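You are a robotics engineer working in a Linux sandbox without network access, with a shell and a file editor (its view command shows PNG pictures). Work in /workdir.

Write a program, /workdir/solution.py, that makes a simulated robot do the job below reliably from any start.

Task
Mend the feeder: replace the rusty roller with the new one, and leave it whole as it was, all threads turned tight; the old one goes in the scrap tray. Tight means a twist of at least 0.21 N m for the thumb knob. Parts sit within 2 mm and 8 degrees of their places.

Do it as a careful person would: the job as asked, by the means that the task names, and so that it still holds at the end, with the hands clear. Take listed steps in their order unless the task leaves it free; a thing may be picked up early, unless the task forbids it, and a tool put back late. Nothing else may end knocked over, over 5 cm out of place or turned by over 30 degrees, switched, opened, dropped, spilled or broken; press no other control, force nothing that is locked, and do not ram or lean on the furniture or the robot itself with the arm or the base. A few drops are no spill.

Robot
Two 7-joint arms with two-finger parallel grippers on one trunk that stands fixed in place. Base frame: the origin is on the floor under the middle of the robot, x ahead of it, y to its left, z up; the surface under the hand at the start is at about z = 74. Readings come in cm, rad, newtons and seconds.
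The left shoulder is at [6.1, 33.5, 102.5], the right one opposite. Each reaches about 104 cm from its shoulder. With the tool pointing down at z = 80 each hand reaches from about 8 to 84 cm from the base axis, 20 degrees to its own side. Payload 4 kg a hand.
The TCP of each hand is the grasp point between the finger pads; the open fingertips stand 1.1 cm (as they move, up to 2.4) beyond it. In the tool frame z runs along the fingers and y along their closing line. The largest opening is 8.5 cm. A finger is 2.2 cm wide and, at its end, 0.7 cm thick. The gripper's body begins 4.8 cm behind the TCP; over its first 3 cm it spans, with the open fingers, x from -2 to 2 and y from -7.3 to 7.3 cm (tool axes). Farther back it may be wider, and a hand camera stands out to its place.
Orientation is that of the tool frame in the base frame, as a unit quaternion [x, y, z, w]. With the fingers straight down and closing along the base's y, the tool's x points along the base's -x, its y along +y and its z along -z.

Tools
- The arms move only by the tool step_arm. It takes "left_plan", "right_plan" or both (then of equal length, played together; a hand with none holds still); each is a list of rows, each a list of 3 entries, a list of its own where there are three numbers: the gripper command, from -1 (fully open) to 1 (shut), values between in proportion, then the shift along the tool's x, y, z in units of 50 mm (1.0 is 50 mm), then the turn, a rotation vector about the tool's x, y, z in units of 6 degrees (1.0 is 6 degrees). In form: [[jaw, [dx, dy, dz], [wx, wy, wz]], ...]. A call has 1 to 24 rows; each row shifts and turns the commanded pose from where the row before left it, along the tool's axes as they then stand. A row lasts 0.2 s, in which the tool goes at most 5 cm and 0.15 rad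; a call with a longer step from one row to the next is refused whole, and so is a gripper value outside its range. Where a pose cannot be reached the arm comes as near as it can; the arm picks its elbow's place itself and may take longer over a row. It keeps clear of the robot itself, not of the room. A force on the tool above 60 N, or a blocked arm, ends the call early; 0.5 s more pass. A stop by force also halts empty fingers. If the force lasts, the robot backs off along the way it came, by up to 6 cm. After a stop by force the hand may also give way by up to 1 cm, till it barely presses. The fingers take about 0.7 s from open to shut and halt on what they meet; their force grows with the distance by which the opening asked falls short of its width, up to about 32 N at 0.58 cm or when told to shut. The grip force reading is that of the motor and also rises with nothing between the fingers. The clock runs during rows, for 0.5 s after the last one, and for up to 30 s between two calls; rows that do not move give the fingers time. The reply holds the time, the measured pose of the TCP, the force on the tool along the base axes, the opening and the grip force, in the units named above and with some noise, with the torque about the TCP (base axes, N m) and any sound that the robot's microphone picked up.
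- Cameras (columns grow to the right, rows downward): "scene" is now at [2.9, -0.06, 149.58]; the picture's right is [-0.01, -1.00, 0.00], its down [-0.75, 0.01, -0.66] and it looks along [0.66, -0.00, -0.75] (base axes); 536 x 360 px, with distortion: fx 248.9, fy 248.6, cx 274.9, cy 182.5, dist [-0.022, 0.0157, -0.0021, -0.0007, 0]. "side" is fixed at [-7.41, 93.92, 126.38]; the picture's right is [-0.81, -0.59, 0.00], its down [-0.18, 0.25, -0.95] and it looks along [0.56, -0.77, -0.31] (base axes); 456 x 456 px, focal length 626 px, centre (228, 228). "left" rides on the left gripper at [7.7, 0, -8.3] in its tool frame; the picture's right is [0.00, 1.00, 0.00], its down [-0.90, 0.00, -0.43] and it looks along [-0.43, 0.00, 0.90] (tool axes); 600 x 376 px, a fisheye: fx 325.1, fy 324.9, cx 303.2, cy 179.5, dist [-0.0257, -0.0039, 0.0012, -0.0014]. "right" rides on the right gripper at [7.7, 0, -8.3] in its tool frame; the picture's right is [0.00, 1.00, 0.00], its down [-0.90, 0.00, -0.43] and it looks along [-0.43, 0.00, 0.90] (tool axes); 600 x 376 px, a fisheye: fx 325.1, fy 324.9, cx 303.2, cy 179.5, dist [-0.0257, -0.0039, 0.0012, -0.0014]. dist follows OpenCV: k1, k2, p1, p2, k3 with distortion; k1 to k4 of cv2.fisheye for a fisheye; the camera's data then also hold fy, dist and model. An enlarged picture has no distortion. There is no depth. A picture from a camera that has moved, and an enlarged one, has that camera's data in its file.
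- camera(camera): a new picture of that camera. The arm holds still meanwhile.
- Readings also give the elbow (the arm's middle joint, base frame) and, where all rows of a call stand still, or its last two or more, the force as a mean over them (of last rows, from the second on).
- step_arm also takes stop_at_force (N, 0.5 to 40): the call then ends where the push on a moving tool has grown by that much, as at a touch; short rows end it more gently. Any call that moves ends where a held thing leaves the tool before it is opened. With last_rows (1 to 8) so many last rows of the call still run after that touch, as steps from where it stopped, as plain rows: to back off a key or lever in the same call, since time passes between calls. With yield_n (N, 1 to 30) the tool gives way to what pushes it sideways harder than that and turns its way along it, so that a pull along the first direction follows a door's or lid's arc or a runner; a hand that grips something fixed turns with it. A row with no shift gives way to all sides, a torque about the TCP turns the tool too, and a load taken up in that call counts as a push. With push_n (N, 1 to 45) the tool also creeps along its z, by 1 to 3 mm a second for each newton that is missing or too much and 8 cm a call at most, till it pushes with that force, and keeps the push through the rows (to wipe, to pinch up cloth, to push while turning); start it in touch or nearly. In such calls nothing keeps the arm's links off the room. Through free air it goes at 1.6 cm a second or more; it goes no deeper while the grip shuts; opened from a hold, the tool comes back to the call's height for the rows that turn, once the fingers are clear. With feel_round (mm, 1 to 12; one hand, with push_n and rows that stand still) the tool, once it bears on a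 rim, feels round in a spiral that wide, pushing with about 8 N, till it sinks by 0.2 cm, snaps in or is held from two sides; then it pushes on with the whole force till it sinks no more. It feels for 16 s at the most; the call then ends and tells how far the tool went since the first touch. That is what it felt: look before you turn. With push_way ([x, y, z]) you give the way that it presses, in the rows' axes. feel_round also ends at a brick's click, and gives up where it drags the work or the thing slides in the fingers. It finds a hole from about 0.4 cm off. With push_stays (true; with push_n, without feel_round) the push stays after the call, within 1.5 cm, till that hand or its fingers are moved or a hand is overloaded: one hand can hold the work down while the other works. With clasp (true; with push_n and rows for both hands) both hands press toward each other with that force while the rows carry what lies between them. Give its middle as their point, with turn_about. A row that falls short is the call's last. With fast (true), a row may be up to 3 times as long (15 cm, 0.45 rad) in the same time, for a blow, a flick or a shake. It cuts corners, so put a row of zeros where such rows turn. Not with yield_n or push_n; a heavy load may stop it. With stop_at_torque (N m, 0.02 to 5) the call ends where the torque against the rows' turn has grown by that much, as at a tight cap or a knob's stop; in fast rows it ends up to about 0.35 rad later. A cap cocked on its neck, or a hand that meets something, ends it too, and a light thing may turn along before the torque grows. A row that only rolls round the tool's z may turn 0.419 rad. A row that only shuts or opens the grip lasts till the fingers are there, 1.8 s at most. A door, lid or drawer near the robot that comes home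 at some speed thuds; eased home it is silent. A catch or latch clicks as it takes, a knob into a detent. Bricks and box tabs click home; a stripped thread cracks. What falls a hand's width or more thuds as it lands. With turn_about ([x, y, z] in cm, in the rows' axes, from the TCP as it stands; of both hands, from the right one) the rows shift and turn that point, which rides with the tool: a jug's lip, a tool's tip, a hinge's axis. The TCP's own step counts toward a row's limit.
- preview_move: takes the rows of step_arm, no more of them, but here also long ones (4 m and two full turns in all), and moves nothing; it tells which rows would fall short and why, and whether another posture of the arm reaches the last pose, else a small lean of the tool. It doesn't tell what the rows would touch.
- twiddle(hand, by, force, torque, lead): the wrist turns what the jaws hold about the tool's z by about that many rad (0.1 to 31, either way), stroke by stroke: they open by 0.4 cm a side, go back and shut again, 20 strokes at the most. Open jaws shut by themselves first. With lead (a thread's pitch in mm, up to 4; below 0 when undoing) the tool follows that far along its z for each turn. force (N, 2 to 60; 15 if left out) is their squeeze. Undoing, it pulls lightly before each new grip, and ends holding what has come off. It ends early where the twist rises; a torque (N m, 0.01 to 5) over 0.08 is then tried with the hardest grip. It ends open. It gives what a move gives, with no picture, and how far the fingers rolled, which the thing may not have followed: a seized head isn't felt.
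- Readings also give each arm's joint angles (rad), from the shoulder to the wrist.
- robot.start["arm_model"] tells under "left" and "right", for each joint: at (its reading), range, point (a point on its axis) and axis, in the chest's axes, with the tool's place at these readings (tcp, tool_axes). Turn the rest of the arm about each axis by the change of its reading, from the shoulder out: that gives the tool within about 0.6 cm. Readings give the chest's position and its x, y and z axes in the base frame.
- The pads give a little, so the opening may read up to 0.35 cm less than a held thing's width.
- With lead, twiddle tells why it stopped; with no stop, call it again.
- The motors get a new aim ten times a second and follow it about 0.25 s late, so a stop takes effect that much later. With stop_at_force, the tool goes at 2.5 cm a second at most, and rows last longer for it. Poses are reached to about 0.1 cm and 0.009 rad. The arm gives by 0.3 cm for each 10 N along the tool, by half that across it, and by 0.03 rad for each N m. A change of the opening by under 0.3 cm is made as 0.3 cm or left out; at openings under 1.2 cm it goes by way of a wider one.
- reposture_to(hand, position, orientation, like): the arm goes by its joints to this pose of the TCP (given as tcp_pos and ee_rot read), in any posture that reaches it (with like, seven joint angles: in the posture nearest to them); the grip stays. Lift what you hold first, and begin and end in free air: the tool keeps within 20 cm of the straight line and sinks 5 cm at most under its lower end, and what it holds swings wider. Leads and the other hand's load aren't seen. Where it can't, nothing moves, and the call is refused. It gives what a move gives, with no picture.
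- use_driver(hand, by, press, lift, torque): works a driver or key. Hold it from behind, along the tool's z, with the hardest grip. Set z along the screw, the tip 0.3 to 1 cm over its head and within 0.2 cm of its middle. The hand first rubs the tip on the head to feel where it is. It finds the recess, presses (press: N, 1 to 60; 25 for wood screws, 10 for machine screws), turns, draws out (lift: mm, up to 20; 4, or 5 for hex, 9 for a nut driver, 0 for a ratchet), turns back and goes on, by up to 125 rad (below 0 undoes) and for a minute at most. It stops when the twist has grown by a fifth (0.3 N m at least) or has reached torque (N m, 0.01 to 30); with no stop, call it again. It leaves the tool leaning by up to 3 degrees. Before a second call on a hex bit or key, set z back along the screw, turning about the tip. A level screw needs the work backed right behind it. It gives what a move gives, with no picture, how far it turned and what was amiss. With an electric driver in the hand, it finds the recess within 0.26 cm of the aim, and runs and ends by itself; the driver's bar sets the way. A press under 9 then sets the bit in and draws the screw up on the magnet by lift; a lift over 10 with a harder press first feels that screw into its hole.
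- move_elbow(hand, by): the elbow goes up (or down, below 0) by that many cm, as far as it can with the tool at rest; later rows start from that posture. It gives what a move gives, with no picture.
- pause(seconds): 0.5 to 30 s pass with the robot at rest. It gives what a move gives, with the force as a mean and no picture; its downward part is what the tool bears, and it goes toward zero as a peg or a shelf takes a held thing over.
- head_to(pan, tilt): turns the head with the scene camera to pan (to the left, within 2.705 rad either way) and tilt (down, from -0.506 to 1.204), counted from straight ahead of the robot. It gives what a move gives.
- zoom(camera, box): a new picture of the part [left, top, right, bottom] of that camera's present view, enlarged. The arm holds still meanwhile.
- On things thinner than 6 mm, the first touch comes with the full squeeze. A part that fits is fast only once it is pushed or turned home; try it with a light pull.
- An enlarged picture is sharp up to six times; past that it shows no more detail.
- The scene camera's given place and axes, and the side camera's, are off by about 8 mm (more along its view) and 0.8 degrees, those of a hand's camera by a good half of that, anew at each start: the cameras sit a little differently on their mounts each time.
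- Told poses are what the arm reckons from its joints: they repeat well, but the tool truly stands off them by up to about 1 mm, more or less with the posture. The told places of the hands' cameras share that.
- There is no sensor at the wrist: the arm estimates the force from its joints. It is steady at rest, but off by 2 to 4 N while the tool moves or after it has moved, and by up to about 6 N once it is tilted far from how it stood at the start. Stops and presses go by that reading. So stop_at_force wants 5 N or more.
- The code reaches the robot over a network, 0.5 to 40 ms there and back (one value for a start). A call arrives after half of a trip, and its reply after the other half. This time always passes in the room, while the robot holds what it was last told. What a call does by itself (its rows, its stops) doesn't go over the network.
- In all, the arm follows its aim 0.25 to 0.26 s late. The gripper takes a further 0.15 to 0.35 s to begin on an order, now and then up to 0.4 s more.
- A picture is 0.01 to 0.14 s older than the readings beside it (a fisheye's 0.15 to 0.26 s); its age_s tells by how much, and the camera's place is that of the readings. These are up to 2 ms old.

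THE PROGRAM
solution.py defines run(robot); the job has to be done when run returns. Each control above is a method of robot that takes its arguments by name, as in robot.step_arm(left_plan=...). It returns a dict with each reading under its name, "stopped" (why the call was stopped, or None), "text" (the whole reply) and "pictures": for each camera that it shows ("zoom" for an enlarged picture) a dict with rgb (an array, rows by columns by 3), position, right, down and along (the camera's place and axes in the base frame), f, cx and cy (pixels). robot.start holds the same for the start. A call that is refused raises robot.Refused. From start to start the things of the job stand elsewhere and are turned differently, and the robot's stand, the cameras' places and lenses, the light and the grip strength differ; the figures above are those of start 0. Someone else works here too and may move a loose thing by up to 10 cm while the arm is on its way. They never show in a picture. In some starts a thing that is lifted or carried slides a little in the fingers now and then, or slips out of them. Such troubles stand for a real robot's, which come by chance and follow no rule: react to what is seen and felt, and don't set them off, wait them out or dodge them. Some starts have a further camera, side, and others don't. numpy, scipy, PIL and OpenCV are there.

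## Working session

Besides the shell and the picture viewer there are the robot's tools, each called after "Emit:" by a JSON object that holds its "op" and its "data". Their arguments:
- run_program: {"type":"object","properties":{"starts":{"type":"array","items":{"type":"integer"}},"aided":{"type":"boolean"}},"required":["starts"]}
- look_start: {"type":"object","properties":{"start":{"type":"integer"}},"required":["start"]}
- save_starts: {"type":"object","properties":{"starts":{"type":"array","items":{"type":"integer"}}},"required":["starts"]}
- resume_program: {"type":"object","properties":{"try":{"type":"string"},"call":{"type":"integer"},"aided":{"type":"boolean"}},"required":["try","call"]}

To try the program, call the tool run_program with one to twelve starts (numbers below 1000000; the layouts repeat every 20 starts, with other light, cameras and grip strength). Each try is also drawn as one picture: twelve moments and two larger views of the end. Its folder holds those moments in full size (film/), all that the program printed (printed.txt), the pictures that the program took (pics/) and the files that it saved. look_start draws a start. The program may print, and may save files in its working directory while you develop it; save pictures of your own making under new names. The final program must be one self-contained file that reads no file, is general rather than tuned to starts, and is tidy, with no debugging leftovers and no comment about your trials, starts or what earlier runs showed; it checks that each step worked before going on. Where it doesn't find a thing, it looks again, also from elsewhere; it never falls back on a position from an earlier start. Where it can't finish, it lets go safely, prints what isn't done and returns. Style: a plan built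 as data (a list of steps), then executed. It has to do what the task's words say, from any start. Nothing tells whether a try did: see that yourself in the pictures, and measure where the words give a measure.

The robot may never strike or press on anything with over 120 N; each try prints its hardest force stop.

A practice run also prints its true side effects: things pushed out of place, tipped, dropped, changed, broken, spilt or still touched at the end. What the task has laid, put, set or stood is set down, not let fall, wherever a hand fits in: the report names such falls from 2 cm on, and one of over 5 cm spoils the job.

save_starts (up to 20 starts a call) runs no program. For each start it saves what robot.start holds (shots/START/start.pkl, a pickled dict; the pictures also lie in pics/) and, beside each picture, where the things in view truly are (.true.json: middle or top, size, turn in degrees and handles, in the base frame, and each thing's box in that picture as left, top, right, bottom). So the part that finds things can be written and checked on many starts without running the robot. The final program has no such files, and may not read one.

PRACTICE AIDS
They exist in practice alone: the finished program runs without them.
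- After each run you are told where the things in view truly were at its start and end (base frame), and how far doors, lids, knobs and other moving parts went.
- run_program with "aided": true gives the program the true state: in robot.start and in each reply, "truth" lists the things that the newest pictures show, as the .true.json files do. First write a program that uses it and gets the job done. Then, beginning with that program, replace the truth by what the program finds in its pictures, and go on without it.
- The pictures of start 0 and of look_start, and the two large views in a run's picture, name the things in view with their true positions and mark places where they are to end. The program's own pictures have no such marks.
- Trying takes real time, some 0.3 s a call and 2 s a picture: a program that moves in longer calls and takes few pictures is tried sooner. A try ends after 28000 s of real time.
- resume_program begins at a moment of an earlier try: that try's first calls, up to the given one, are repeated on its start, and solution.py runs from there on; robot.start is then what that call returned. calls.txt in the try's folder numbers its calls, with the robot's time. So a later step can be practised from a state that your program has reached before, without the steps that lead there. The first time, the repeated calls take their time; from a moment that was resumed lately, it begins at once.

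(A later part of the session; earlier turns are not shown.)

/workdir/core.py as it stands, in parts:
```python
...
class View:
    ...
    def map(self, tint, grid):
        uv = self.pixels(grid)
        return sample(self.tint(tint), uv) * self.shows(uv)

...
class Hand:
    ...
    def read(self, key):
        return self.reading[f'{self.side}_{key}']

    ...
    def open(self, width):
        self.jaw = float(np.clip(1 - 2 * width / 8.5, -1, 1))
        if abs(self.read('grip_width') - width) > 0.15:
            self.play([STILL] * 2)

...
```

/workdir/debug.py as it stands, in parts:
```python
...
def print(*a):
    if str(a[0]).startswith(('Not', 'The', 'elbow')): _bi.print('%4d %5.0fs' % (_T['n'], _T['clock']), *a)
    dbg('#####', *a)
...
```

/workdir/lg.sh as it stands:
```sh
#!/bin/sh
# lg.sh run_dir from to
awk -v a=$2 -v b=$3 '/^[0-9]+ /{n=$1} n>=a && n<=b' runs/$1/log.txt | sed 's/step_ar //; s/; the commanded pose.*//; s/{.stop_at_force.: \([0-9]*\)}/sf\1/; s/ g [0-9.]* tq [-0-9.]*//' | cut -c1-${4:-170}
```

```bash
cd /workdir; for d in runs/025_*; do echo "== $d drops $(grep -c FORCED $d/log.txt)"; awk '/^[0-9]+ /{n=$1} /^#####   |^##### twist|^REFUSED/{print "  " n ":" substr($0,6)}' $d/log.txt | grep -v "slipped out" | cut -c1-100 | uniq -c -f1 | head -20; done; ./lg.sh 025_start75 185 229 200 | grep -v suggest | head -80
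```

```text
== runs/025_start64 drops 7
      1   112:   the bar is not where it was
      1   322:   the knob is not where it was
      1   374: twist 0.15
      1   397: twist 0.39
== runs/025_start65 drops 10
      1   234:   DRAG new roller
      1   234:   the new roller could not be gripped as it lay
      1   399: twist 0.36
== runs/025_start66 drops 7
      1   347: twist 0.33
== runs/025_start67 drops 9
      1   109:   DRAG bar
      1   109:   the bar could not be gripped as it lay
      1   307:   the knob is not where it was
      1   360: twist 0.26
== runs/025_start68 drops 8
      1   255:   the new roller is not on its seat
      1   376: twist 0.36
== runs/025_start69 drops 7
      1   227:   DRAG bar
      1   227:   the bar could not be gripped as it lay
      1   303: twist 0.38
== runs/025_start70 drops 7
      1   231:   DRAG bar
      1   231:   the bar could not be gripped as it lay
      1   362:   the knob is not where it was
      1   366:   the way of the left hand is not clear
      1   422: twist 0.36
== runs/025_start71 drops 9
      2   184:   the fingers have missed the rusty roller
      1   245:   the way of the right hand is not clear
      1   288:   the knob is not where it was
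      1   346: twist 0.38
== runs/025_start72 drops 12
      1   350:   the knob is not where it was
      1   405: twist 0.51
== runs/025_start73 drops 10
      1   168:   the rusty roller is not where it was
      1   252:   the fingers have missed the new roller
      1   346:   the knob is not where it was
      1   402: twist 0.36
== runs/025_start74 drops 8
      1   188:   the bar is not where it was
      1   302: twist 0.30
== runs/025_start75 drops 4
      1   228:   the rusty roller was not found
185 camera left
     spots rusty roller [array([62. , 47. , 74.7]), array([56. , 41.2, 74.7]), array([62. , 41.5, 74.7])]
186 645s l 24  [59.81 43.74 84.25] yaw -59.9 [  5.2 -21.5] F [-0.1, 2.5, -1.1] w 8.53 j7 -1.1 el 28  
187 646s l 4  [59.78 43.79 84.28] yaw -59.9 [  5.4 -21.5] F [0.8, 1.8, -1.0] w 8.53 j7 -1.1 el 28  
188 zoom left
189 653s l 24  [47.2  37.28 94.36] yaw 133.4 [ 0.8 -4.5] F [1.0, 2.7, -3.1] w 8.53 j7 0.9 el 34  
190 656s l 10  [43.97 35.58 96.94] yaw 90.2 [ 0. -0.] F [1.4, 0.6, -1.5] w 8.53 j7 1.6 el 35  
191 zoom scene
     spots rusty roller []
     spots rusty roller [array([62.8, 42.8, 74.7]), array([62.5, 48.8, 74.7]), array([56. , 48.2, 74.7])]
192 661s l 22  [59.33 40.66 84.4 ] yaw -144.4 [ 0.9 -7.4] F [0.8, 0.2, -2.0] w 8.53 j7 -0.2 el 31  
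193 zoom left
194 666s l 16  [62.81 40.09 84.68] yaw -64.5 [ 0.9 -7.4] F [-0.1, 1.3, -3.2] w 8.53 j7 -1.4 el 25  
195 zoom left
     REC rusty roller False s -0.26 [61.62 41.95 74.84] yaw 90.3 tilt 73.0 | true ([17.8, -7.5, 74.8], 0.0, 90, 195)
196 674s l 24  [ 48.12  -7.91 107.79] yaw 135.5 [-10.1 -10.6] F [1.2, 2.9, -2.5] w 8.53 j7 0.1 el 18  
197 676s l 3  [ 48.13  -7.87 107.82] yaw 135.6 [-10.2 -10.7] F [1.2, 2.9, -2.4] w 8.53 j7 0.1 el 18  
198 camera left
     spots rusty roller [array([62. , 46.8, 74.7]), array([56. , 41.2, 74.7]), array([62. , 41.2, 74.7])]
199 681s l 24  [59.71 43.53 84.36] yaw -60.2 [  5.3 -21.7] F [1.2, 2.9, -1.2] w 8.53 j7 -1.1 el 28  
200 682s l 4  [59.65 43.52 84.37] yaw -60.1 [  5.1 -21.8] F [1.0, 2.5, -1.7] w 8.53 j7 -1.1 el 28  
201 zoom left
202 690s l 24  [52.06 41.72 84.28] yaw 163.6 [ 1.3 -7.6] F [1.7, 2.4, -2.9] w 8.53 j7 0.6 el 36  
203 zoom left
204 695s l 12  [52.57 39.23 84.28] yaw -145.1 [ 0.9 -7.1] F [-0.2, 2.3, -0.9] w 8.53 j7 -0.2 el 31  
205 zoom left
206 701s l 16  [56.03 38.66 84.72] yaw -64.8 [ 1.2 -7.1] F [0.2, 2.4, -0.4] w 8.53 j7 -1.4 el 25  
207 zoom left
     REC rusty roller False s -0.00 [60.56 41.45 76.15] yaw 60.3 tilt 56.9 | true ([17.8, -7.5, 74.8], 0.0, 90, 207)
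208 710s l 24  [58.79 41.39 84.82] yaw 124.1 [  2.6 -17.4] F [-0.5, 1.7, -0.9] w 8.53 j7 1.0 el 39  
209 713s l 15  [60.07 42.7  84.86] yaw 42.6 [  3.  -22.3] F [-0.1, 1.3, -1.4] w 8.53 j7 2.0 el 45  
210 zoom left
211 717s move_el l 0 {'by': 15} [60.06 42.7  84.86] yaw 42.6 [  3.  -22.3] F [0.8, 2.2, -1.2] w 8.53 j7 2.2 el 42  ['left hand out of reach, approached as far as the arm can: row 1']
212 722s l 22  [57.97 41.79 84.28] yaw 162.5 [ 1.1 -7.5] F [1.2, 1.8, -2.6] w 8.53 j7 0.7 el 34  
213 zoom left
214 728s l 12  [58.51 39.32 84.3 ] yaw -146.0 [ 1.1 -7.4] F [1.1, 2.9, -2.5] w 8.53 j7 -0.1 el 29  
215 zoom left
     REC rusty roller False s -0.25 [62.58 40.72 74.37] yaw 7.5 tilt 36.5 | true ([17.8, -7.5, 74.8], 0.0, 90, 215)
216 736s l 22  [44.03 35.6  96.97] yaw 89.8 [ 0.2 -0. ] F [1.6, 3.5, -2.9] w 8.53 j7 1.6 el 34  
217 739s r 13  [ 65.02 -29.91  94.59] yaw -76.5 [-0.3  0.1] F [0.2, -1.6, 0.5] w 0.81 j7 1.8 el -32  
218 camera right
     spots rusty roller []
219 742s r 13  [62.65 -6.21 94.54] yaw -54.3 [ 3.3 -6.6] F [-0.1, -1.0, -1.2] w 0.81 j7 1.7 el -22  
220 camera right
     spots rusty roller []
221 747s r 18  [59.23 14.69 93.1 ] yaw -138.1 [ 15.1 -16.6] F [-0.2, -0.5, -0.4] w 0.81 j7 0.2 el -11  
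222 camera right
     spots rusty roller [array([56.8, 48.2, 74.7]), array([56.2, 41.8, 74.7]), array([61.8, 41.5, 74.7])]
223 752s r 22  [ 40.05 -30.1   94.58] yaw -174.0 [-0.2 -0.4] F [-0.3, -0.6, -0.5] w 0.81 j7 0.2 el -29  
224 camera right
     spots rusty roller []
225 755s r 14  [39.91 -5.05 94.65] yaw -140.1 [0.2 0.2] F [0.3, -0.8, -0.1] w 0.81 j7 0.1 el -20  
226 camera right
     spots rusty roller []
227 758s r 12  [35.88 13.33 93.05] yaw -122.9 [ 18.9 -12. ] F [-0.1, -1.2, -0.3] w 0.81 j7 0.1 el -17  
228 camera right
     spots rusty roller []
#####   the rusty roller was not found
229 763s r 22  [ 43.92 -35.43  97.21] yaw -89.8 [-0.2  0.1] F [-0.5, -0.1, -0.1] w 0.81 j7 1.7 el -32  
##### Not done: put the rusty roller in the scrap tray; put the new roller on the shaft; put the bar back; put the knob back and turn it tight; take the hands away
##### elbow min -44.62 real 975 s
```

```bash
cd /workdir && cat > dev/tight.py <<'E'
import glob,re,sys
for d in sorted(sum((glob.glob('/workdir/runs/%s*'%x) for x in sys.argv[1:]),[])):
    L=open(d+'/log.txt').read().split('put the knob back')
    if len(L)<2: continue
    L=L[1]
    y=[(float(m[0].split(',')[2]),float(m[1])) for m in re.findall(r'ERR knob .*? true \[(.*?)\] (\S+) tilt',L)]
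    on=[b for a,b in y if 82.9<a<83.3]; end=[b for a,b in y if a<82.6 and a>82.3]
    g=re.findall(r' g (\S+) tq',L)
    print(d[-11:],'turn beyond', on and end and (end[-1]-on[-1]+180)%360-180, 'twist',re.findall(r'twist (0\.\d+)\n',L),'grip',max(map(float,g)) if g else '', [x[:60] for x in re.findall(r'twiddle.* el \S+ (.*)',L)][-2:])
E
python3 dev/tight.py 023 024 025; ./lg.sh 025_start67 335 363 260 | cut -c1-220; grep -n "" /dev/null
```

```text
023_start10 turn beyond -21.0 twist ['0.46'] grip 39.4 [" ['fingers rolled: 15.708', 'strokes: 6']", "the twist at the wrist rose to the torque asked for ['finger"]
023_start34 turn beyond -23.0 twist ['0.45'] grip 43.5 [" ['fingers rolled: 12.566', 'strokes: 5']", "the twist at the wrist rose to the torque asked for ['finger"]
023_start44 turn beyond -21.0 twist ['0.36'] grip 39.2 [" ['fingers rolled: 12.566', 'strokes: 5']", "the twist at the wrist rose to the torque asked for ['finger"]
/023_start7 turn beyond -22.0 twist ['0.41'] grip 39.1 [" ['fingers rolled: 15.708', 'strokes: 6']", "the twist at the wrist rose to the torque asked for ['finger"]
024_start52 turn beyond -26.0 twist ['0.44'] grip 38.4 [" ['fingers rolled: 12.566', 'strokes: 5']", "the twist at the wrist rose to the torque asked for ['finger"]
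024_start53 turn beyond -27.0 twist ['0.59'] grip 39.1 [" ['fingers rolled: 15.708', 'strokes: 6']", "the twist at the wrist rose to the torque asked for ['finger"]
024_start54 turn beyond -28.0 twist ['0.65'] grip 43.4 [" ['fingers rolled: 12.566', 'strokes: 5']", "the twist at the wrist rose to the torque asked for ['finger"]
024_start55 turn beyond [] twist ['0.47'] grip 43.6 [" ['fingers rolled: 12.566', 'strokes: 5']", "the twist at the wrist rose to the torque asked for ['finger"]
024_start56 turn beyond [] twist [] grip 41.4 []
024_start57 turn beyond [] twist ['0.46'] grip 43.4 [" ['fingers rolled: 12.566', 'strokes: 5']", "the twist at the wrist rose to the torque asked for ['finger"]
024_start58 turn beyond -21.0 twist ['0.49'] grip 35.5 [" ['fingers rolled: 12.566', 'strokes: 5']", "the twist at the wrist rose to the torque asked for ['finger"]
024_start59 turn beyond [] twist [] grip 35.2 []
024_start60 turn beyond [] twist ['0.49'] grip 37.8 [" ['fingers rolled: 12.566', 'strokes: 5']", "the twist at the wrist rose to the torque asked for ['finger"]
024_start61 turn beyond [] twist [] grip 36.0 []
024_start62 turn beyond [] twist [] grip  []
024_start63 turn beyond [] twist [] grip 42.0 []
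025_start64 turn beyond -21.0 twist ['0.15', '0.39'] grip 37.3 ["the twist at the wrist rose to the torque asked for ['finger", "the twist at the wrist rose to the torque asked for ['finger"]
025_start65 turn beyond -21.0 twist ['0.36'] grip 39.4 [" ['fingers rolled: 12.566', 'strokes: 5']", "the twist at the wrist rose to the torque asked for ['finger"]
025_start66 turn beyond -20.0 twist ['0.33'] grip 37.2 [" ['fingers rolled: 12.566', 'strokes: 5']", "the twist at the wrist rose to the torque asked for ['finger"]
025_start67 turn beyond -20.0 twist ['0.26'] grip 38.6 [" ['fingers rolled: 15.708', 'strokes: 6']", "the twist at the wrist rose to the torque asked for ['finger"]
025_start68 turn beyond -24.0 twist ['0.36'] grip 42.7 [" ['fingers rolled: 15.708', 'strokes: 6']", "the twist at the wrist rose to the torque asked for ['finger"]
025_start69 turn beyond -21.0 twist ['0.38'] grip 40.2 [" ['fingers rolled: 12.566', 'strokes: 5']", "the twist at the wrist rose to the torque asked for ['finger"]
025_start70 turn beyond [] twist ['0.36'] grip 45.5 [" ['fingers rolled: 12.566', 'strokes: 5']", "the twist at the wrist rose to the torque asked for ['finger"]
025_start71 turn beyond -20.0 twist ['0.38'] grip 33.4 [" ['fingers rolled: 12.566', 'strokes: 5']", "the twist at the wrist rose to the torque asked for ['finger"]
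025_start72 turn beyond -21.0 twist ['0.51'] grip 40.6 [" ['fingers rolled: 12.566', 'strokes: 5']", "the twist at the wrist rose to the torque asked for ['finger"]
025_start73 turn beyond [] twist ['0.36'] grip 38.4 [" ['fingers rolled: 15.533', 'strokes: 6']", "the twist at the wrist rose to the torque asked for ['finger"]
025_start74 turn beyond -20.0 twist ['0.30'] grip 39.2 [" ['fingers rolled: 12.566', 'strokes: 5']", "the twist at the wrist rose to the torque asked for ['finger"]
025_start75 turn beyond [] twist [] grip  []
335 1010s r 4 {'push_n': 4} [ 61.33 -15.78  85.07] yaw -60.0 [0.3 0.5] F [-4.4, -3.1, 4.0] w 2.92 j7 1.7 el -27  
336 1077s twiddle r 0 {'by': 25, 'lead': 1.0, 'force': 20, 'torque': 0.3} [ 61.28 -15.78  84.76] yaw 9.8 [ 0.1 -0.3] F [-1.0, -1.9, -0.2] w 4.39 j7 -2.9 el -13  ['fingers rolled: 17.628', 'strokes: 6']
337 1150s twiddle r 0 {'by': 25, 'lead': 1.0, 'force': 20, 'torque': 0.3} [ 61.37 -15.75  84.61] yaw 9.2 [-0.3 -0.5] F [-0.2, -0.3, -0.1] w 4.39 j7 -2.9 el -13  ['fingers rolled: 15.708', 'strokes: 6']
338 1188s twiddle r 0 {'by': 25, 'lead': 1.0, 'force': 20, 'torque': 0.3} [ 61.37 -15.77  84.6 ] yaw 179.4 [-0.7 -0.1] F [-2.2, -0.8, -0.5] w 4.39 j7 -0.3 el -24 the twist at the wrist rose to the torque asked for ['fing
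339 1189s r 2  [ 61.37 -15.77  84.6 ] yaw 179.4 [-0.7 -0.1] F [-2.1, -0.9, -0.5] w 3.73 j7 -0.3 el -24  
340 1193s r 17  [ 61.33 -15.8   84.64] yaw -50.3 [-0.9 -0.3] F [-0.4, -2.2, -0.5] w 3.73 j7 1.6 el -32  
341 1195s r 6  [ 61.34 -15.75  84.61] yaw -56.1 [-0.9 -0.2] F [-1.6, -1.1, 0.3] w 3.73 j7 1.5 el -32  
342 1196s r 6  [ 61.38 -15.74  84.6 ] yaw -62.3 [-0.9  0.1] F [-1.3, -1.3, 0.7] w 3.73 j7 1.5 el -32  
343 1198s r 6  [ 61.41 -15.8   84.62] yaw -68.1 [-1.  -0.3] F [-0.9, -1.3, 0.2] w 3.73 j7 1.4 el -31  
344 1200s r 6  [ 61.37 -15.78  84.59] yaw -74.5 [-0.9 -0. ] F [-1.6, -0.6, -0.3] w 3.73 j7 1.3 el -31  
345 1202s r 6  [ 61.34 -15.74  84.6 ] yaw -80.3 [-0.9  0. ] F [-1.6, -0.3, -0.9] w 3.73 j7 1.2 el -30  
346 1203s r 6  [ 61.38 -15.7   84.57] yaw -86.2 [-0.9 -0.3] F [-1.1, -2.0, 0.0] w 3.73 j7 1.1 el -30  
347 1205s r 2  [ 61.28 -15.71  84.65] yaw -86.3 [-0.9 -0.1] F [-1.3, -1.9, 1.0] w 2.95 j7 1.1 el -30  
348 1206s r 6  [ 61.3  -15.7   84.65] yaw -96.6 [-0.9  0.1] F [-0.3, -0.9, 1.1] w 2.92 j7 0.9 el -29  
349 1208s r 6  [ 61.3  -15.72  84.64] yaw -107.4 [-0.8  0.3] F [-0.2, -1.1, 1.0] w 2.92 j7 0.8 el -29  
350 1210s r 6  [ 61.3  -15.74  84.62] yaw -119.1 [-0.6  0.2] F [0.1, -2.5, 0.3] w 3.01 j7 0.6 el -28  
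351 1212s r 6  [ 61.3  -15.72  84.61] yaw -130.3 [-0.8 -0.1] F [-2.5, -2.6, 0.1] w 2.92 j7 0.4 el -27  
352 1213s r 6  [ 61.36 -15.7   84.61] yaw -140.4 [-0.6 -0.2] F [0.9, -0.1, -0.4] w 2.95 j7 0.3 el -27  
353 1215s r 6  [ 61.31 -15.76  84.61] yaw -151.8 [-0.5 -0.4] F [-0.5, -0.8, 0.1] w 3.01 j7 0.1 el -26  
354 1217s r 6  [ 61.32 -15.76  84.61] yaw -162.9 [-0.6  0.1] F [-0.7, -2.5, -0.5] w 2.92 j7 -0.0 el -25  
355 1218s r 6  [ 61.3  -15.76  84.6 ] yaw -173.7 [-0.5 -0. ] F [-0.9, -2.2, -1.4] w 2.95 j7 -0.2 el -24  
356 1220s r 6  [ 61.29 -15.76  84.59] yaw 175.0 [-0.5 -0.3] F [-0.2, -2.0, -0.3] w 3.01 j7 -0.4 el -24  
357 1222s r 6  [ 61.36 -15.78  84.59] yaw 164.4 [-0.6 -0. ] F [0.1, -0.9, 0.7] w 2.88 j7 -0.5 el -23  
358 1224s r 6  [ 61.34 -15.77  84.58] yaw 153.5 [-0.6  0. ] F [-0.4, -0.6, 1.0] w 3.01 j7 -0.7 el -22  
359 1225s r 6  [ 61.36 -15.79  84.58] yaw 141.9 [-0.6  0.1] F [-2.8, -2.6, 0.4] w 2.95 j7 -0.9 el -22  
360 1227s r 2  [ 61.36 -15.8   84.58] yaw 142.0 [-0.6 -0. ] F [-1.8, -1.8, -0.5] w 3.67 j7 -0.9 el -22  
##### twist 0.26
361 1229s r 8  [ 61.33 -15.76  89.11] yaw 142.0 [-0.6 -0. ] F [-0.7, -0.6, -0.2] w 3.67 j7 -0.9 el -22  
362 zoom right
     fit red 1 q 0.75 [ 61.36 -15.73  82.54] yaw -89.5 tilt 0.1
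     ERR knob [0.06 0.07 0.04] yaw 0.5 true [61.3, -15.8, 82.5] -62.0 tilt 0
##### take the hands away
363 1234s r 22  [ 43.6  -35.35  97.05] yaw -90.2 [ 0.2 -0.3] F [-0.7, -0.9, 0.0] w 3.67 j7 1.5 el -37  
##### The feeder is mended.
##### elbow min -40.39 real 1361 s
```

```bash
cd /workdir && ./lg.sh 025_start70 360 370 200 | grep -v suggest; echo; ./lg.sh 025_start71 238 250 200 | grep -v suggest; echo;  ./lg.sh 025_start71 170 212 200 | grep -v suggest | grep -v ERR
```

```text
360 1140s r 12  [ 46.4  -14.24  80.95] yaw -45.2 [0.1 0.2] F [0.1, -0.7, 0.2] w 3.16 j7 1.4 el -32  
361 1141s r 2  [ 46.4  -14.24  80.95] yaw -45.2 [0.1 0.2] F [0.2, -0.7, 0.3] w 3.68 j7 1.4 el -32  
362 zoom right
     fit red 1 q 0.03 [ 45.69 -15.31  74.76] yaw 179.6 tilt 0.0
#####   the knob is not where it was
363 1144s r 14  [ 43.66 -35.5   96.91] yaw -89.8 [ 0.4 -0.2] F [-1.5, 0.1, -0.2] w 3.68 j7 1.5 el -40  
364 zoom scene
     spots knob [array([ 37.8, -12.5,  74.8]), array([41.8, -2.5, 74.8]), array([44.8,  5.5, 74.8])]
365 1150s l 23  [ 35.75 -14.89  84.  ] yaw -129.4 [ 0.2 -0.2] F [-2.4, -0.4, -1.8] w 1.56 j7 -1.6 el 3  
366 zoom left
#####   the way of the left hand is not clear
367 1156s l 23  [43.61 35.63 96.89] yaw 90.5 [-0.3 -0.3] F [-1.4, 0.1, -1.6] w 1.56 j7 1.5 el 37  
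368 zoom scene
     spots knob []
     spots knob [array([ 37.8, -12.5,  74.8]), array([44.8,  5.5, 74.8]), array([41.8, -2.5, 74.8])]
369 1157s move_el r 0 {'by': 15} [ 43.66 -35.51  96.9 ] yaw -89.7 [ 0.4 -0.2] F [-0.8, 0.2, 0.3] w 3.68 j7 1.5 el -40  ['right hand out of reach, approached as far as the arm can: row 1']
370 1161s r 14  [ 36.15 -15.19  83.99] yaw -121.8 [-0.1  0.2] F [-0.2, 0.0, 0.0] w 3.68 j7 0.2 el -29  

238 754s r 16  [51.18 -0.92 86.59] yaw -60.0 [-0.2 -0.1] F [0.5, 0.0, 0.0] w 3.96 j7 1.3 el -20  
239 zoom right
     fit grey 1 q 0.80 [51.4  -1.05 84.63] yaw 90.2 tilt 0.1
     grip [-0.21  0.12  1.96] axis [-0.4  0.1] yaw 29.8
240 755s r 4  [51.25 -0.9  84.73] yaw -60.0 [-0.2 -0.1] F [0.8, -0.4, -0.7] w 3.96 j7 1.4 el -19  
241 761s r 24 sf8 [51.28 -0.91 82.04] yaw -59.8 [-0.4 -0.4] F [0.9, -1.0, 2.5] w 3.96 j7 1.4 el -18  
242 761s r 1 sf8 [51.28 -0.91 82.04] yaw -59.8 [-0.4 -0.4] F [0.3, -1.4, 5.0] w 3.96 j7 1.4 el -18  
243 764s r 2  [51.28 -0.91 82.04] yaw -60.0 [-0.4 -0.4] F [1.4, -0.5, 0.6] w 4.76 j7 1.4 el -18  
244 766s r 8  [51.32 -0.91 86.29] yaw -60.0 [-0.4 -0.4] F [0.4, -0.4, 1.1] w 4.76 j7 1.4 el -19  
245 zoom right
     fit grey 3 q 0.78 [51.48 -1.02 80.  ] yaw 89.6 tilt 1.1
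##### put the bar back
     best_grip 1 ('right', array([0.  , 0.  , 2.19]), array([ 0.,  0., -1.]))
#####   the way of the right hand is not clear
246 768s r 6  [51.3  -0.93 89.76] yaw -60.0 [-0.3 -0.5] F [1.5, -0.9, 1.4] w 4.76 j7 1.4 el -20  
     best_grip 1 ('right', array([0.09, 0.  , 2.32]), array([-0.13,  0.  , -0.99]))
247 773s r 24  [37.85 14.04 81.51] yaw 127.3 [6.  3.6] F [0.3, -0.9, 0.6] w 4.76 j7 -1.4 el -4  
248 775s r 5  [37.31 14.71 81.17] yaw 119.7 [6.5 4.1] F [0.8, -0.3, 0.6] w 4.76 j7 -1.5 el -3  
249 776s r 2  [37.32 14.71 81.17] yaw 119.7 [6.5 4.1] F [0.7, -0.2, 0.6] w 3.08 j7 -1.5 el -3  
250 zoom right
     fit yellow 3 q 0.92 [37.27 14.88 74.39] yaw -60.2 tilt 0.0

170 zoom left
     fit rust 1 q 0.80 [51.61 14.32 79.1 ] yaw -92.4 tilt 0.1
     grip [-0.06  0.08  2.19] axis [ 0.3 -0.1] yaw -75.2
171 600s l 3  [52.31 19.63 83.32] yaw 21.3 [-0.5  0. ] F [0.1, -3.5, 0.9] w 3.96 j7 2.2 el 33  
172 604s l 14  [52.99 19.74 87.06] yaw 21.3 [-0.5  0. ] F [1.2, -1.2, 1.4] w 5.56 j7 2.3 el 33  
##### FORCED DROP rusty roller wild [52.99 19.74 87.06]
173 606s l 2  [52.98 19.74 87.07] yaw 21.3 [-0.5  0. ] F [1.2, -1.2, 1.6] w 0.0 j7 2.3 el 33  
#####   the rusty roller has slipped out of the fingers
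174 607s l 2  [52.96 19.73 86.98] yaw 21.3 [-0.5  0. ] F [1.1, -1.1, 2.7] w 0.8 j7 2.3 el 33  
175 610s l 14  [43.99 35.57 97.11] yaw 90.0 [0.1 0.1] F [0.6, -2.1, -0.3] w 0.8 j7 1.6 el 36  
176 zoom scene
     spots rusty roller [array([51.5, 25.8, 74.7]), array([58.2, 51.8, 74.7])]
177 613s l 11  [52.73 28.16 84.65] yaw 64.8 [ 0.3 -0.1] F [-0.1, -2.3, 1.8] w 0.8 j7 1.8 el 34  
178 zoom left
179 621s l 22  [48.97 25.11 84.71] yaw -163.6 [-0.4  0.1] F [0.2, 0.2, 1.1] w 0.8 j7 -0.2 el 23  
180 zoom left
     REC rusty roller True s 0.74 [50.7  25.55 74.99] yaw 55.5 tilt 0.8 | true ([51.3, -1.0, 80.1], -90.0, 0, 119)
     best_grip 1740 ('left', array([0.  , 0.  , 2.34]), array([ 0.,  0., -1.]))
     best_grip 24 ('left', array([0.  , 0.  , 2.34]), array([ 0.,  0., -1.]))
181 630s l 19  [50.54 25.54 81.74] yaw 85.5 [-0.5 -0.5] F [-0.6, -1.1, 1.5] w 0.8 j7 1.4 el 32  
182 631s l 2  [50.54 25.54 81.74] yaw 85.5 [-0.5 -0.5] F [-0.6, -1.0, 1.6] w 4.68 j7 1.4 el 32  
183 zoom left
     fit rust 3 q 0.81 [50.7  25.57 75.03] yaw -124.8 tilt 0.8
184 634s l 12 sf8 [50.71 25.61 78.98] yaw 85.1 [-0.4 -0.9] F [-0.6, -2.2, 2.3] w 4.72 j7 1.4 el 32 stopped in row 10 (left hand): the force on the tool changed by as much as was asked; the  
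#####   the fingers have missed the rusty roller
185 636s l 6  [50.6  25.67 82.46] yaw 85.1 [-0.4 -1. ] F [-0.2, -2.5, -0.5] w 4.68 j7 1.4 el 32  
186 639s l 12  [44.02 35.32 97.06] yaw 90.0 [0.2 0.1] F [0.4, -2.1, -0.1] w 4.68 j7 1.6 el 36  
187 zoom scene
     spots rusty roller [array([51.5, 25.8, 74.7]), array([62.5, 51.8, 74.7]), array([55.5, 51.8, 74.7])]
188 644s l 24  [51.4  23.69 85.23] yaw -91.1 [0.  0.2] F [0.1, -1.1, 1.5] w 4.68 j7 -1.4 el 21  
189 646s l 5  [51.77 23.18 84.72] yaw -83.4 [-0.1  0.1] F [-0.6, -0.1, 1.1] w 4.68 j7 -1.5 el 20  
190 zoom left
191 653s l 24  [53.38 25.77 84.78] yaw 95.4 [-0.2 -0. ] F [0.4, -2.2, 0.6] w 4.68 j7 1.1 el 35  
192 656s l 13  [54.03 26.78 84.74] yaw 25.1 [-0.1 -0.1] F [-1.0, -1.7, 1.8] w 4.68 j7 2.1 el 41  
193 zoom left
     REC rusty roller True s 0.78 [50.68 25.54 74.97] yaw 145.2 tilt 0.5 | true ([51.3, -1.0, 80.1], -90.0, 0, 119)
     best_grip 1740 ('left', array([0.  , 0.  , 2.34]), array([ 0.,  0., -1.]))
     best_grip 24 ('left', array([0.  , 0.  , 2.34]), array([ 0.,  0., -1.]))
194 661s move_el l 0 {'by': 15} [54.   26.77 84.72] yaw 25.1 [-0.1 -0.1] F [-0.5, -0.4, 2.3] w 4.68 j7 2.3 el 36  ['left hand out of reach, approached as far as the arm can: row 1']
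195 664s l 13  [50.73 25.58 81.86] yaw 85.2 [-0.1  0.6] F [0.4, -1.5, 0.6] w 4.68 j7 1.4 el 31  
196 zoom left
     fit rust 3 q 0.83 [50.68 25.58 75.02] yaw -124.5 tilt 0.5
197 667s l 12 sf8 [50.68 25.58 78.89] yaw 85.2 [0.  0.6] F [0.8, -1.6, 3.8] w 4.72 j7 1.4 el 31 stopped in row 10 (left hand): the force on the tool changed by as much as was asked; the  
#####   the fingers have missed the rusty roller
198 669s l 6  [50.68 25.54 82.38] yaw 85.2 [-0.1  0.6] F [0.2, -0.5, -1.1] w 4.68 j7 1.4 el 31  
199 672s l 12  [43.97 35.54 97.  ] yaw 90.0 [-0.2 -0.1] F [1.3, -2.4, -1.7] w 4.68 j7 1.6 el 35  
200 zoom scene
     spots rusty roller [array([62.2, 51.8, 74.7]), array([51.5, 25.8, 74.7]), array([55.5, 51.8, 74.7])]
201 675s l 12  [49.37 27.42 84.64] yaw 145.1 [ 0.3 -0.1] F [1.0, -0.9, 1.1] w 4.68 j7 0.6 el 29  
202 zoom left
203 680s l 16  [52.73 28.26 84.75] yaw 64.8 [-0.1 -0.1] F [-0.5, -2.1, 1.2] w 4.68 j7 1.7 el 36  
204 zoom left
     REC rusty roller True s 0.75 [50.68 25.55 75.01] yaw 54.9 tilt 0.9 | true ([51.3, -1.0, 80.1], -90.0, 0, 119)
     best_grip 1740 None
##### put the new roller on the shaft
205 686s l 11  [44.02 35.48 97.01] yaw 89.8 [0.2 0.2] F [0.3, -2.1, 1.2] w 4.68 j7 1.6 el 36  
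206 zoom scene
     spots new roller [array([ 56.2, -27. ,  74.7]), array([50.8, 39.5, 74.7]), array([ 72.2, -52. ,  74.7])]
207 690s r 19  [ 53.75 -26.1   84.82] yaw 161.2 [0.3 0.2] F [0.4, 0.6, 1.2] w 0.8 j7 -0.4 el -29  
208 zoom right
209 696s r 16  [ 56.66 -24.33  84.67] yaw 81.1 [-0.  -0.3] F [1.0, -1.0, 1.3] w 0.8 j7 -1.6 el -22  
210 zoom right
     REC new roller True s 0.78 [ 56.15 -27.05  74.55] yaw 65.1 tilt 0.6 | true ([56.0, -27.1, 74.7], 155.0, 0, 119)
     best_grip 4 ('right', array([0.  , 0.  , 1.89]), array([ 0.,  0., -1.]))
211 704s r 24  [ 56.2  -26.88  81.44] yaw -100.7 [-0.1  0.2] F [2.0, -1.1, 1.4] w 0.8 j7 1.0 el -37  
212 705s r 6  [ 56.18 -27.05  81.14] yaw -85.2 [-0.2  0.1] F [0.3, -0.2, 1.5] w 0.8 j7 1.2 el -38  
```

```bash
cd /workdir && python3 - <<'E'
import glob,re
for d in sorted(glob.glob('runs/025_*'))[:11]:
    L=open(d+'/log.txt').read().split('put the knob back')[1].split('\n')
    for i,l in enumerate(L):
        if l.startswith('##### twist'):
            tq=[float(re.search(r' tq (\S+)',x)[1]) for x in L[i-20:i-1]]
            tw=[x for x in L[:i] if 'twiddle' in x][-1]
            print(d[-2:],l[6:],' '.join('%3d'%round(100*t) for t in tq[:6]),'|',' '.join('%3d'%round(100*t) for t in tq[7:]), re.findall(r'rolled: (\S+?)\'',tw))
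E
grep twiddle runs/025_start64/log.txt | cut -c1-330 | tail -4
```

```text
64 twist 0.15  13  14  19  25  19   1 |  26   9  27   9  32  17  14  15  -7  35   8  12 ['3.822']
64 twist 0.39   6   8  -4   5   8  10 |  14  37  39  11  50  28   7  52  -5  33  33   7 ['0.017']
65 twist 0.36   0  -3   0   6  -6 -15 |   2  38   9   0   6 -10  38  -3  -2  47 -10  -9 ['6.964']
66 twist 0.33   5  16  11   8  15  12 |  35  44  46  39  13  47  23  20  34  22  31  36 ['7.4']
67 twist 0.26   0   0  -4  10  -3  -6 |  10  22   5  13  20  -2  -2  22  31   0  28  -4 ['4.259']
68 twist 0.36 -28 -14 -19 -11 -26 -13 |  -5   2  22  13 -37   2  -4 -17  30   7  -9  -2 ['4.381']
69 twist 0.38   8  14   8  -3  -3 -10 |  46  39  25  15  11   8  -2  18  44   2  22  33 ['6.964']
70 twist 0.36   6  19  10 -17  -8 -13 |  47   1  -4  35 -17 -19  25  17 -13  22  35  11 ['6.964']
71 twist 0.38   3   1   7  -5 -14 -13 |   2  25  35  31   8  26  20  10  24  10  46  17 ['7.4']
72 twist 0.51  17   5  27  18  12  33 |  16  74  44  59  10  39  31  21  64  18  81  59 ['7.086']
73 twist 0.36 -20 -18 -11  -7  -6  -7 |   4   3  26  -5  -6  23  25  23   1  -6   1  21 ['3.944']
74 twist 0.30   2  -5 -11  -8  -5 -14 |   6   2  22  23   6   7  31 -18   4  14 -15  18 ['6.964']
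350 1070s twiddle r 0 {'by': 25, 'lead': 1.0, 'force': 20, 'torque': 0.3} [ 51.33 -10.8   84.92] yaw 4.2 [0.7 0.5] F [-0.5, -0.8, 0.6] w 4.39 g 0.1 tq 0.15 j7 -3.0 el -9  ['fingers rolled: 17.977', 'strokes: 6']
351 1143s twiddle r 0 {'by': 25, 'lead': 1.0, 'force': 20, 'torque': 0.3} [ 51.28 -10.77  84.82] yaw 3.7 [-0.1  0.1] F [-1.0, -1.2, 0.4] w 4.39 g 0.0 tq 0.04 j7 -3.0 el -9  ['fingers rolled: 15.708', 'strokes: 6']
352 1180s twiddle r 0 {'by': 25, 'lead': 1.0, 'force': 20, 'torque': 0.3} [ 51.32 -10.76  84.83] yaw -170.1 [-0.3 -0. ] F [0.1, -1.5, 1.2] w 4.39 g 0.0 tq 0.04 j7 -0.3 el -22 the twist at the wrist rose to the torque asked for ['fingers rolled: 3.822', 'strokes: 4']
375 1231s twiddle r 0 {'by': 25, 'lead': 1.0, 'force': 20, 'torque': 0.3} [ 51.33 -10.77  84.8 ] yaw 148.7 [-0.  -0.1] F [1.8, -1.1, 0.4] w 4.39 g 0.1 tq -0.01 j7 -0.9 el -20 the twist at the wrist rose to the torque asked for ['fingers rolled: 0.017', 'strokes: 2']
```

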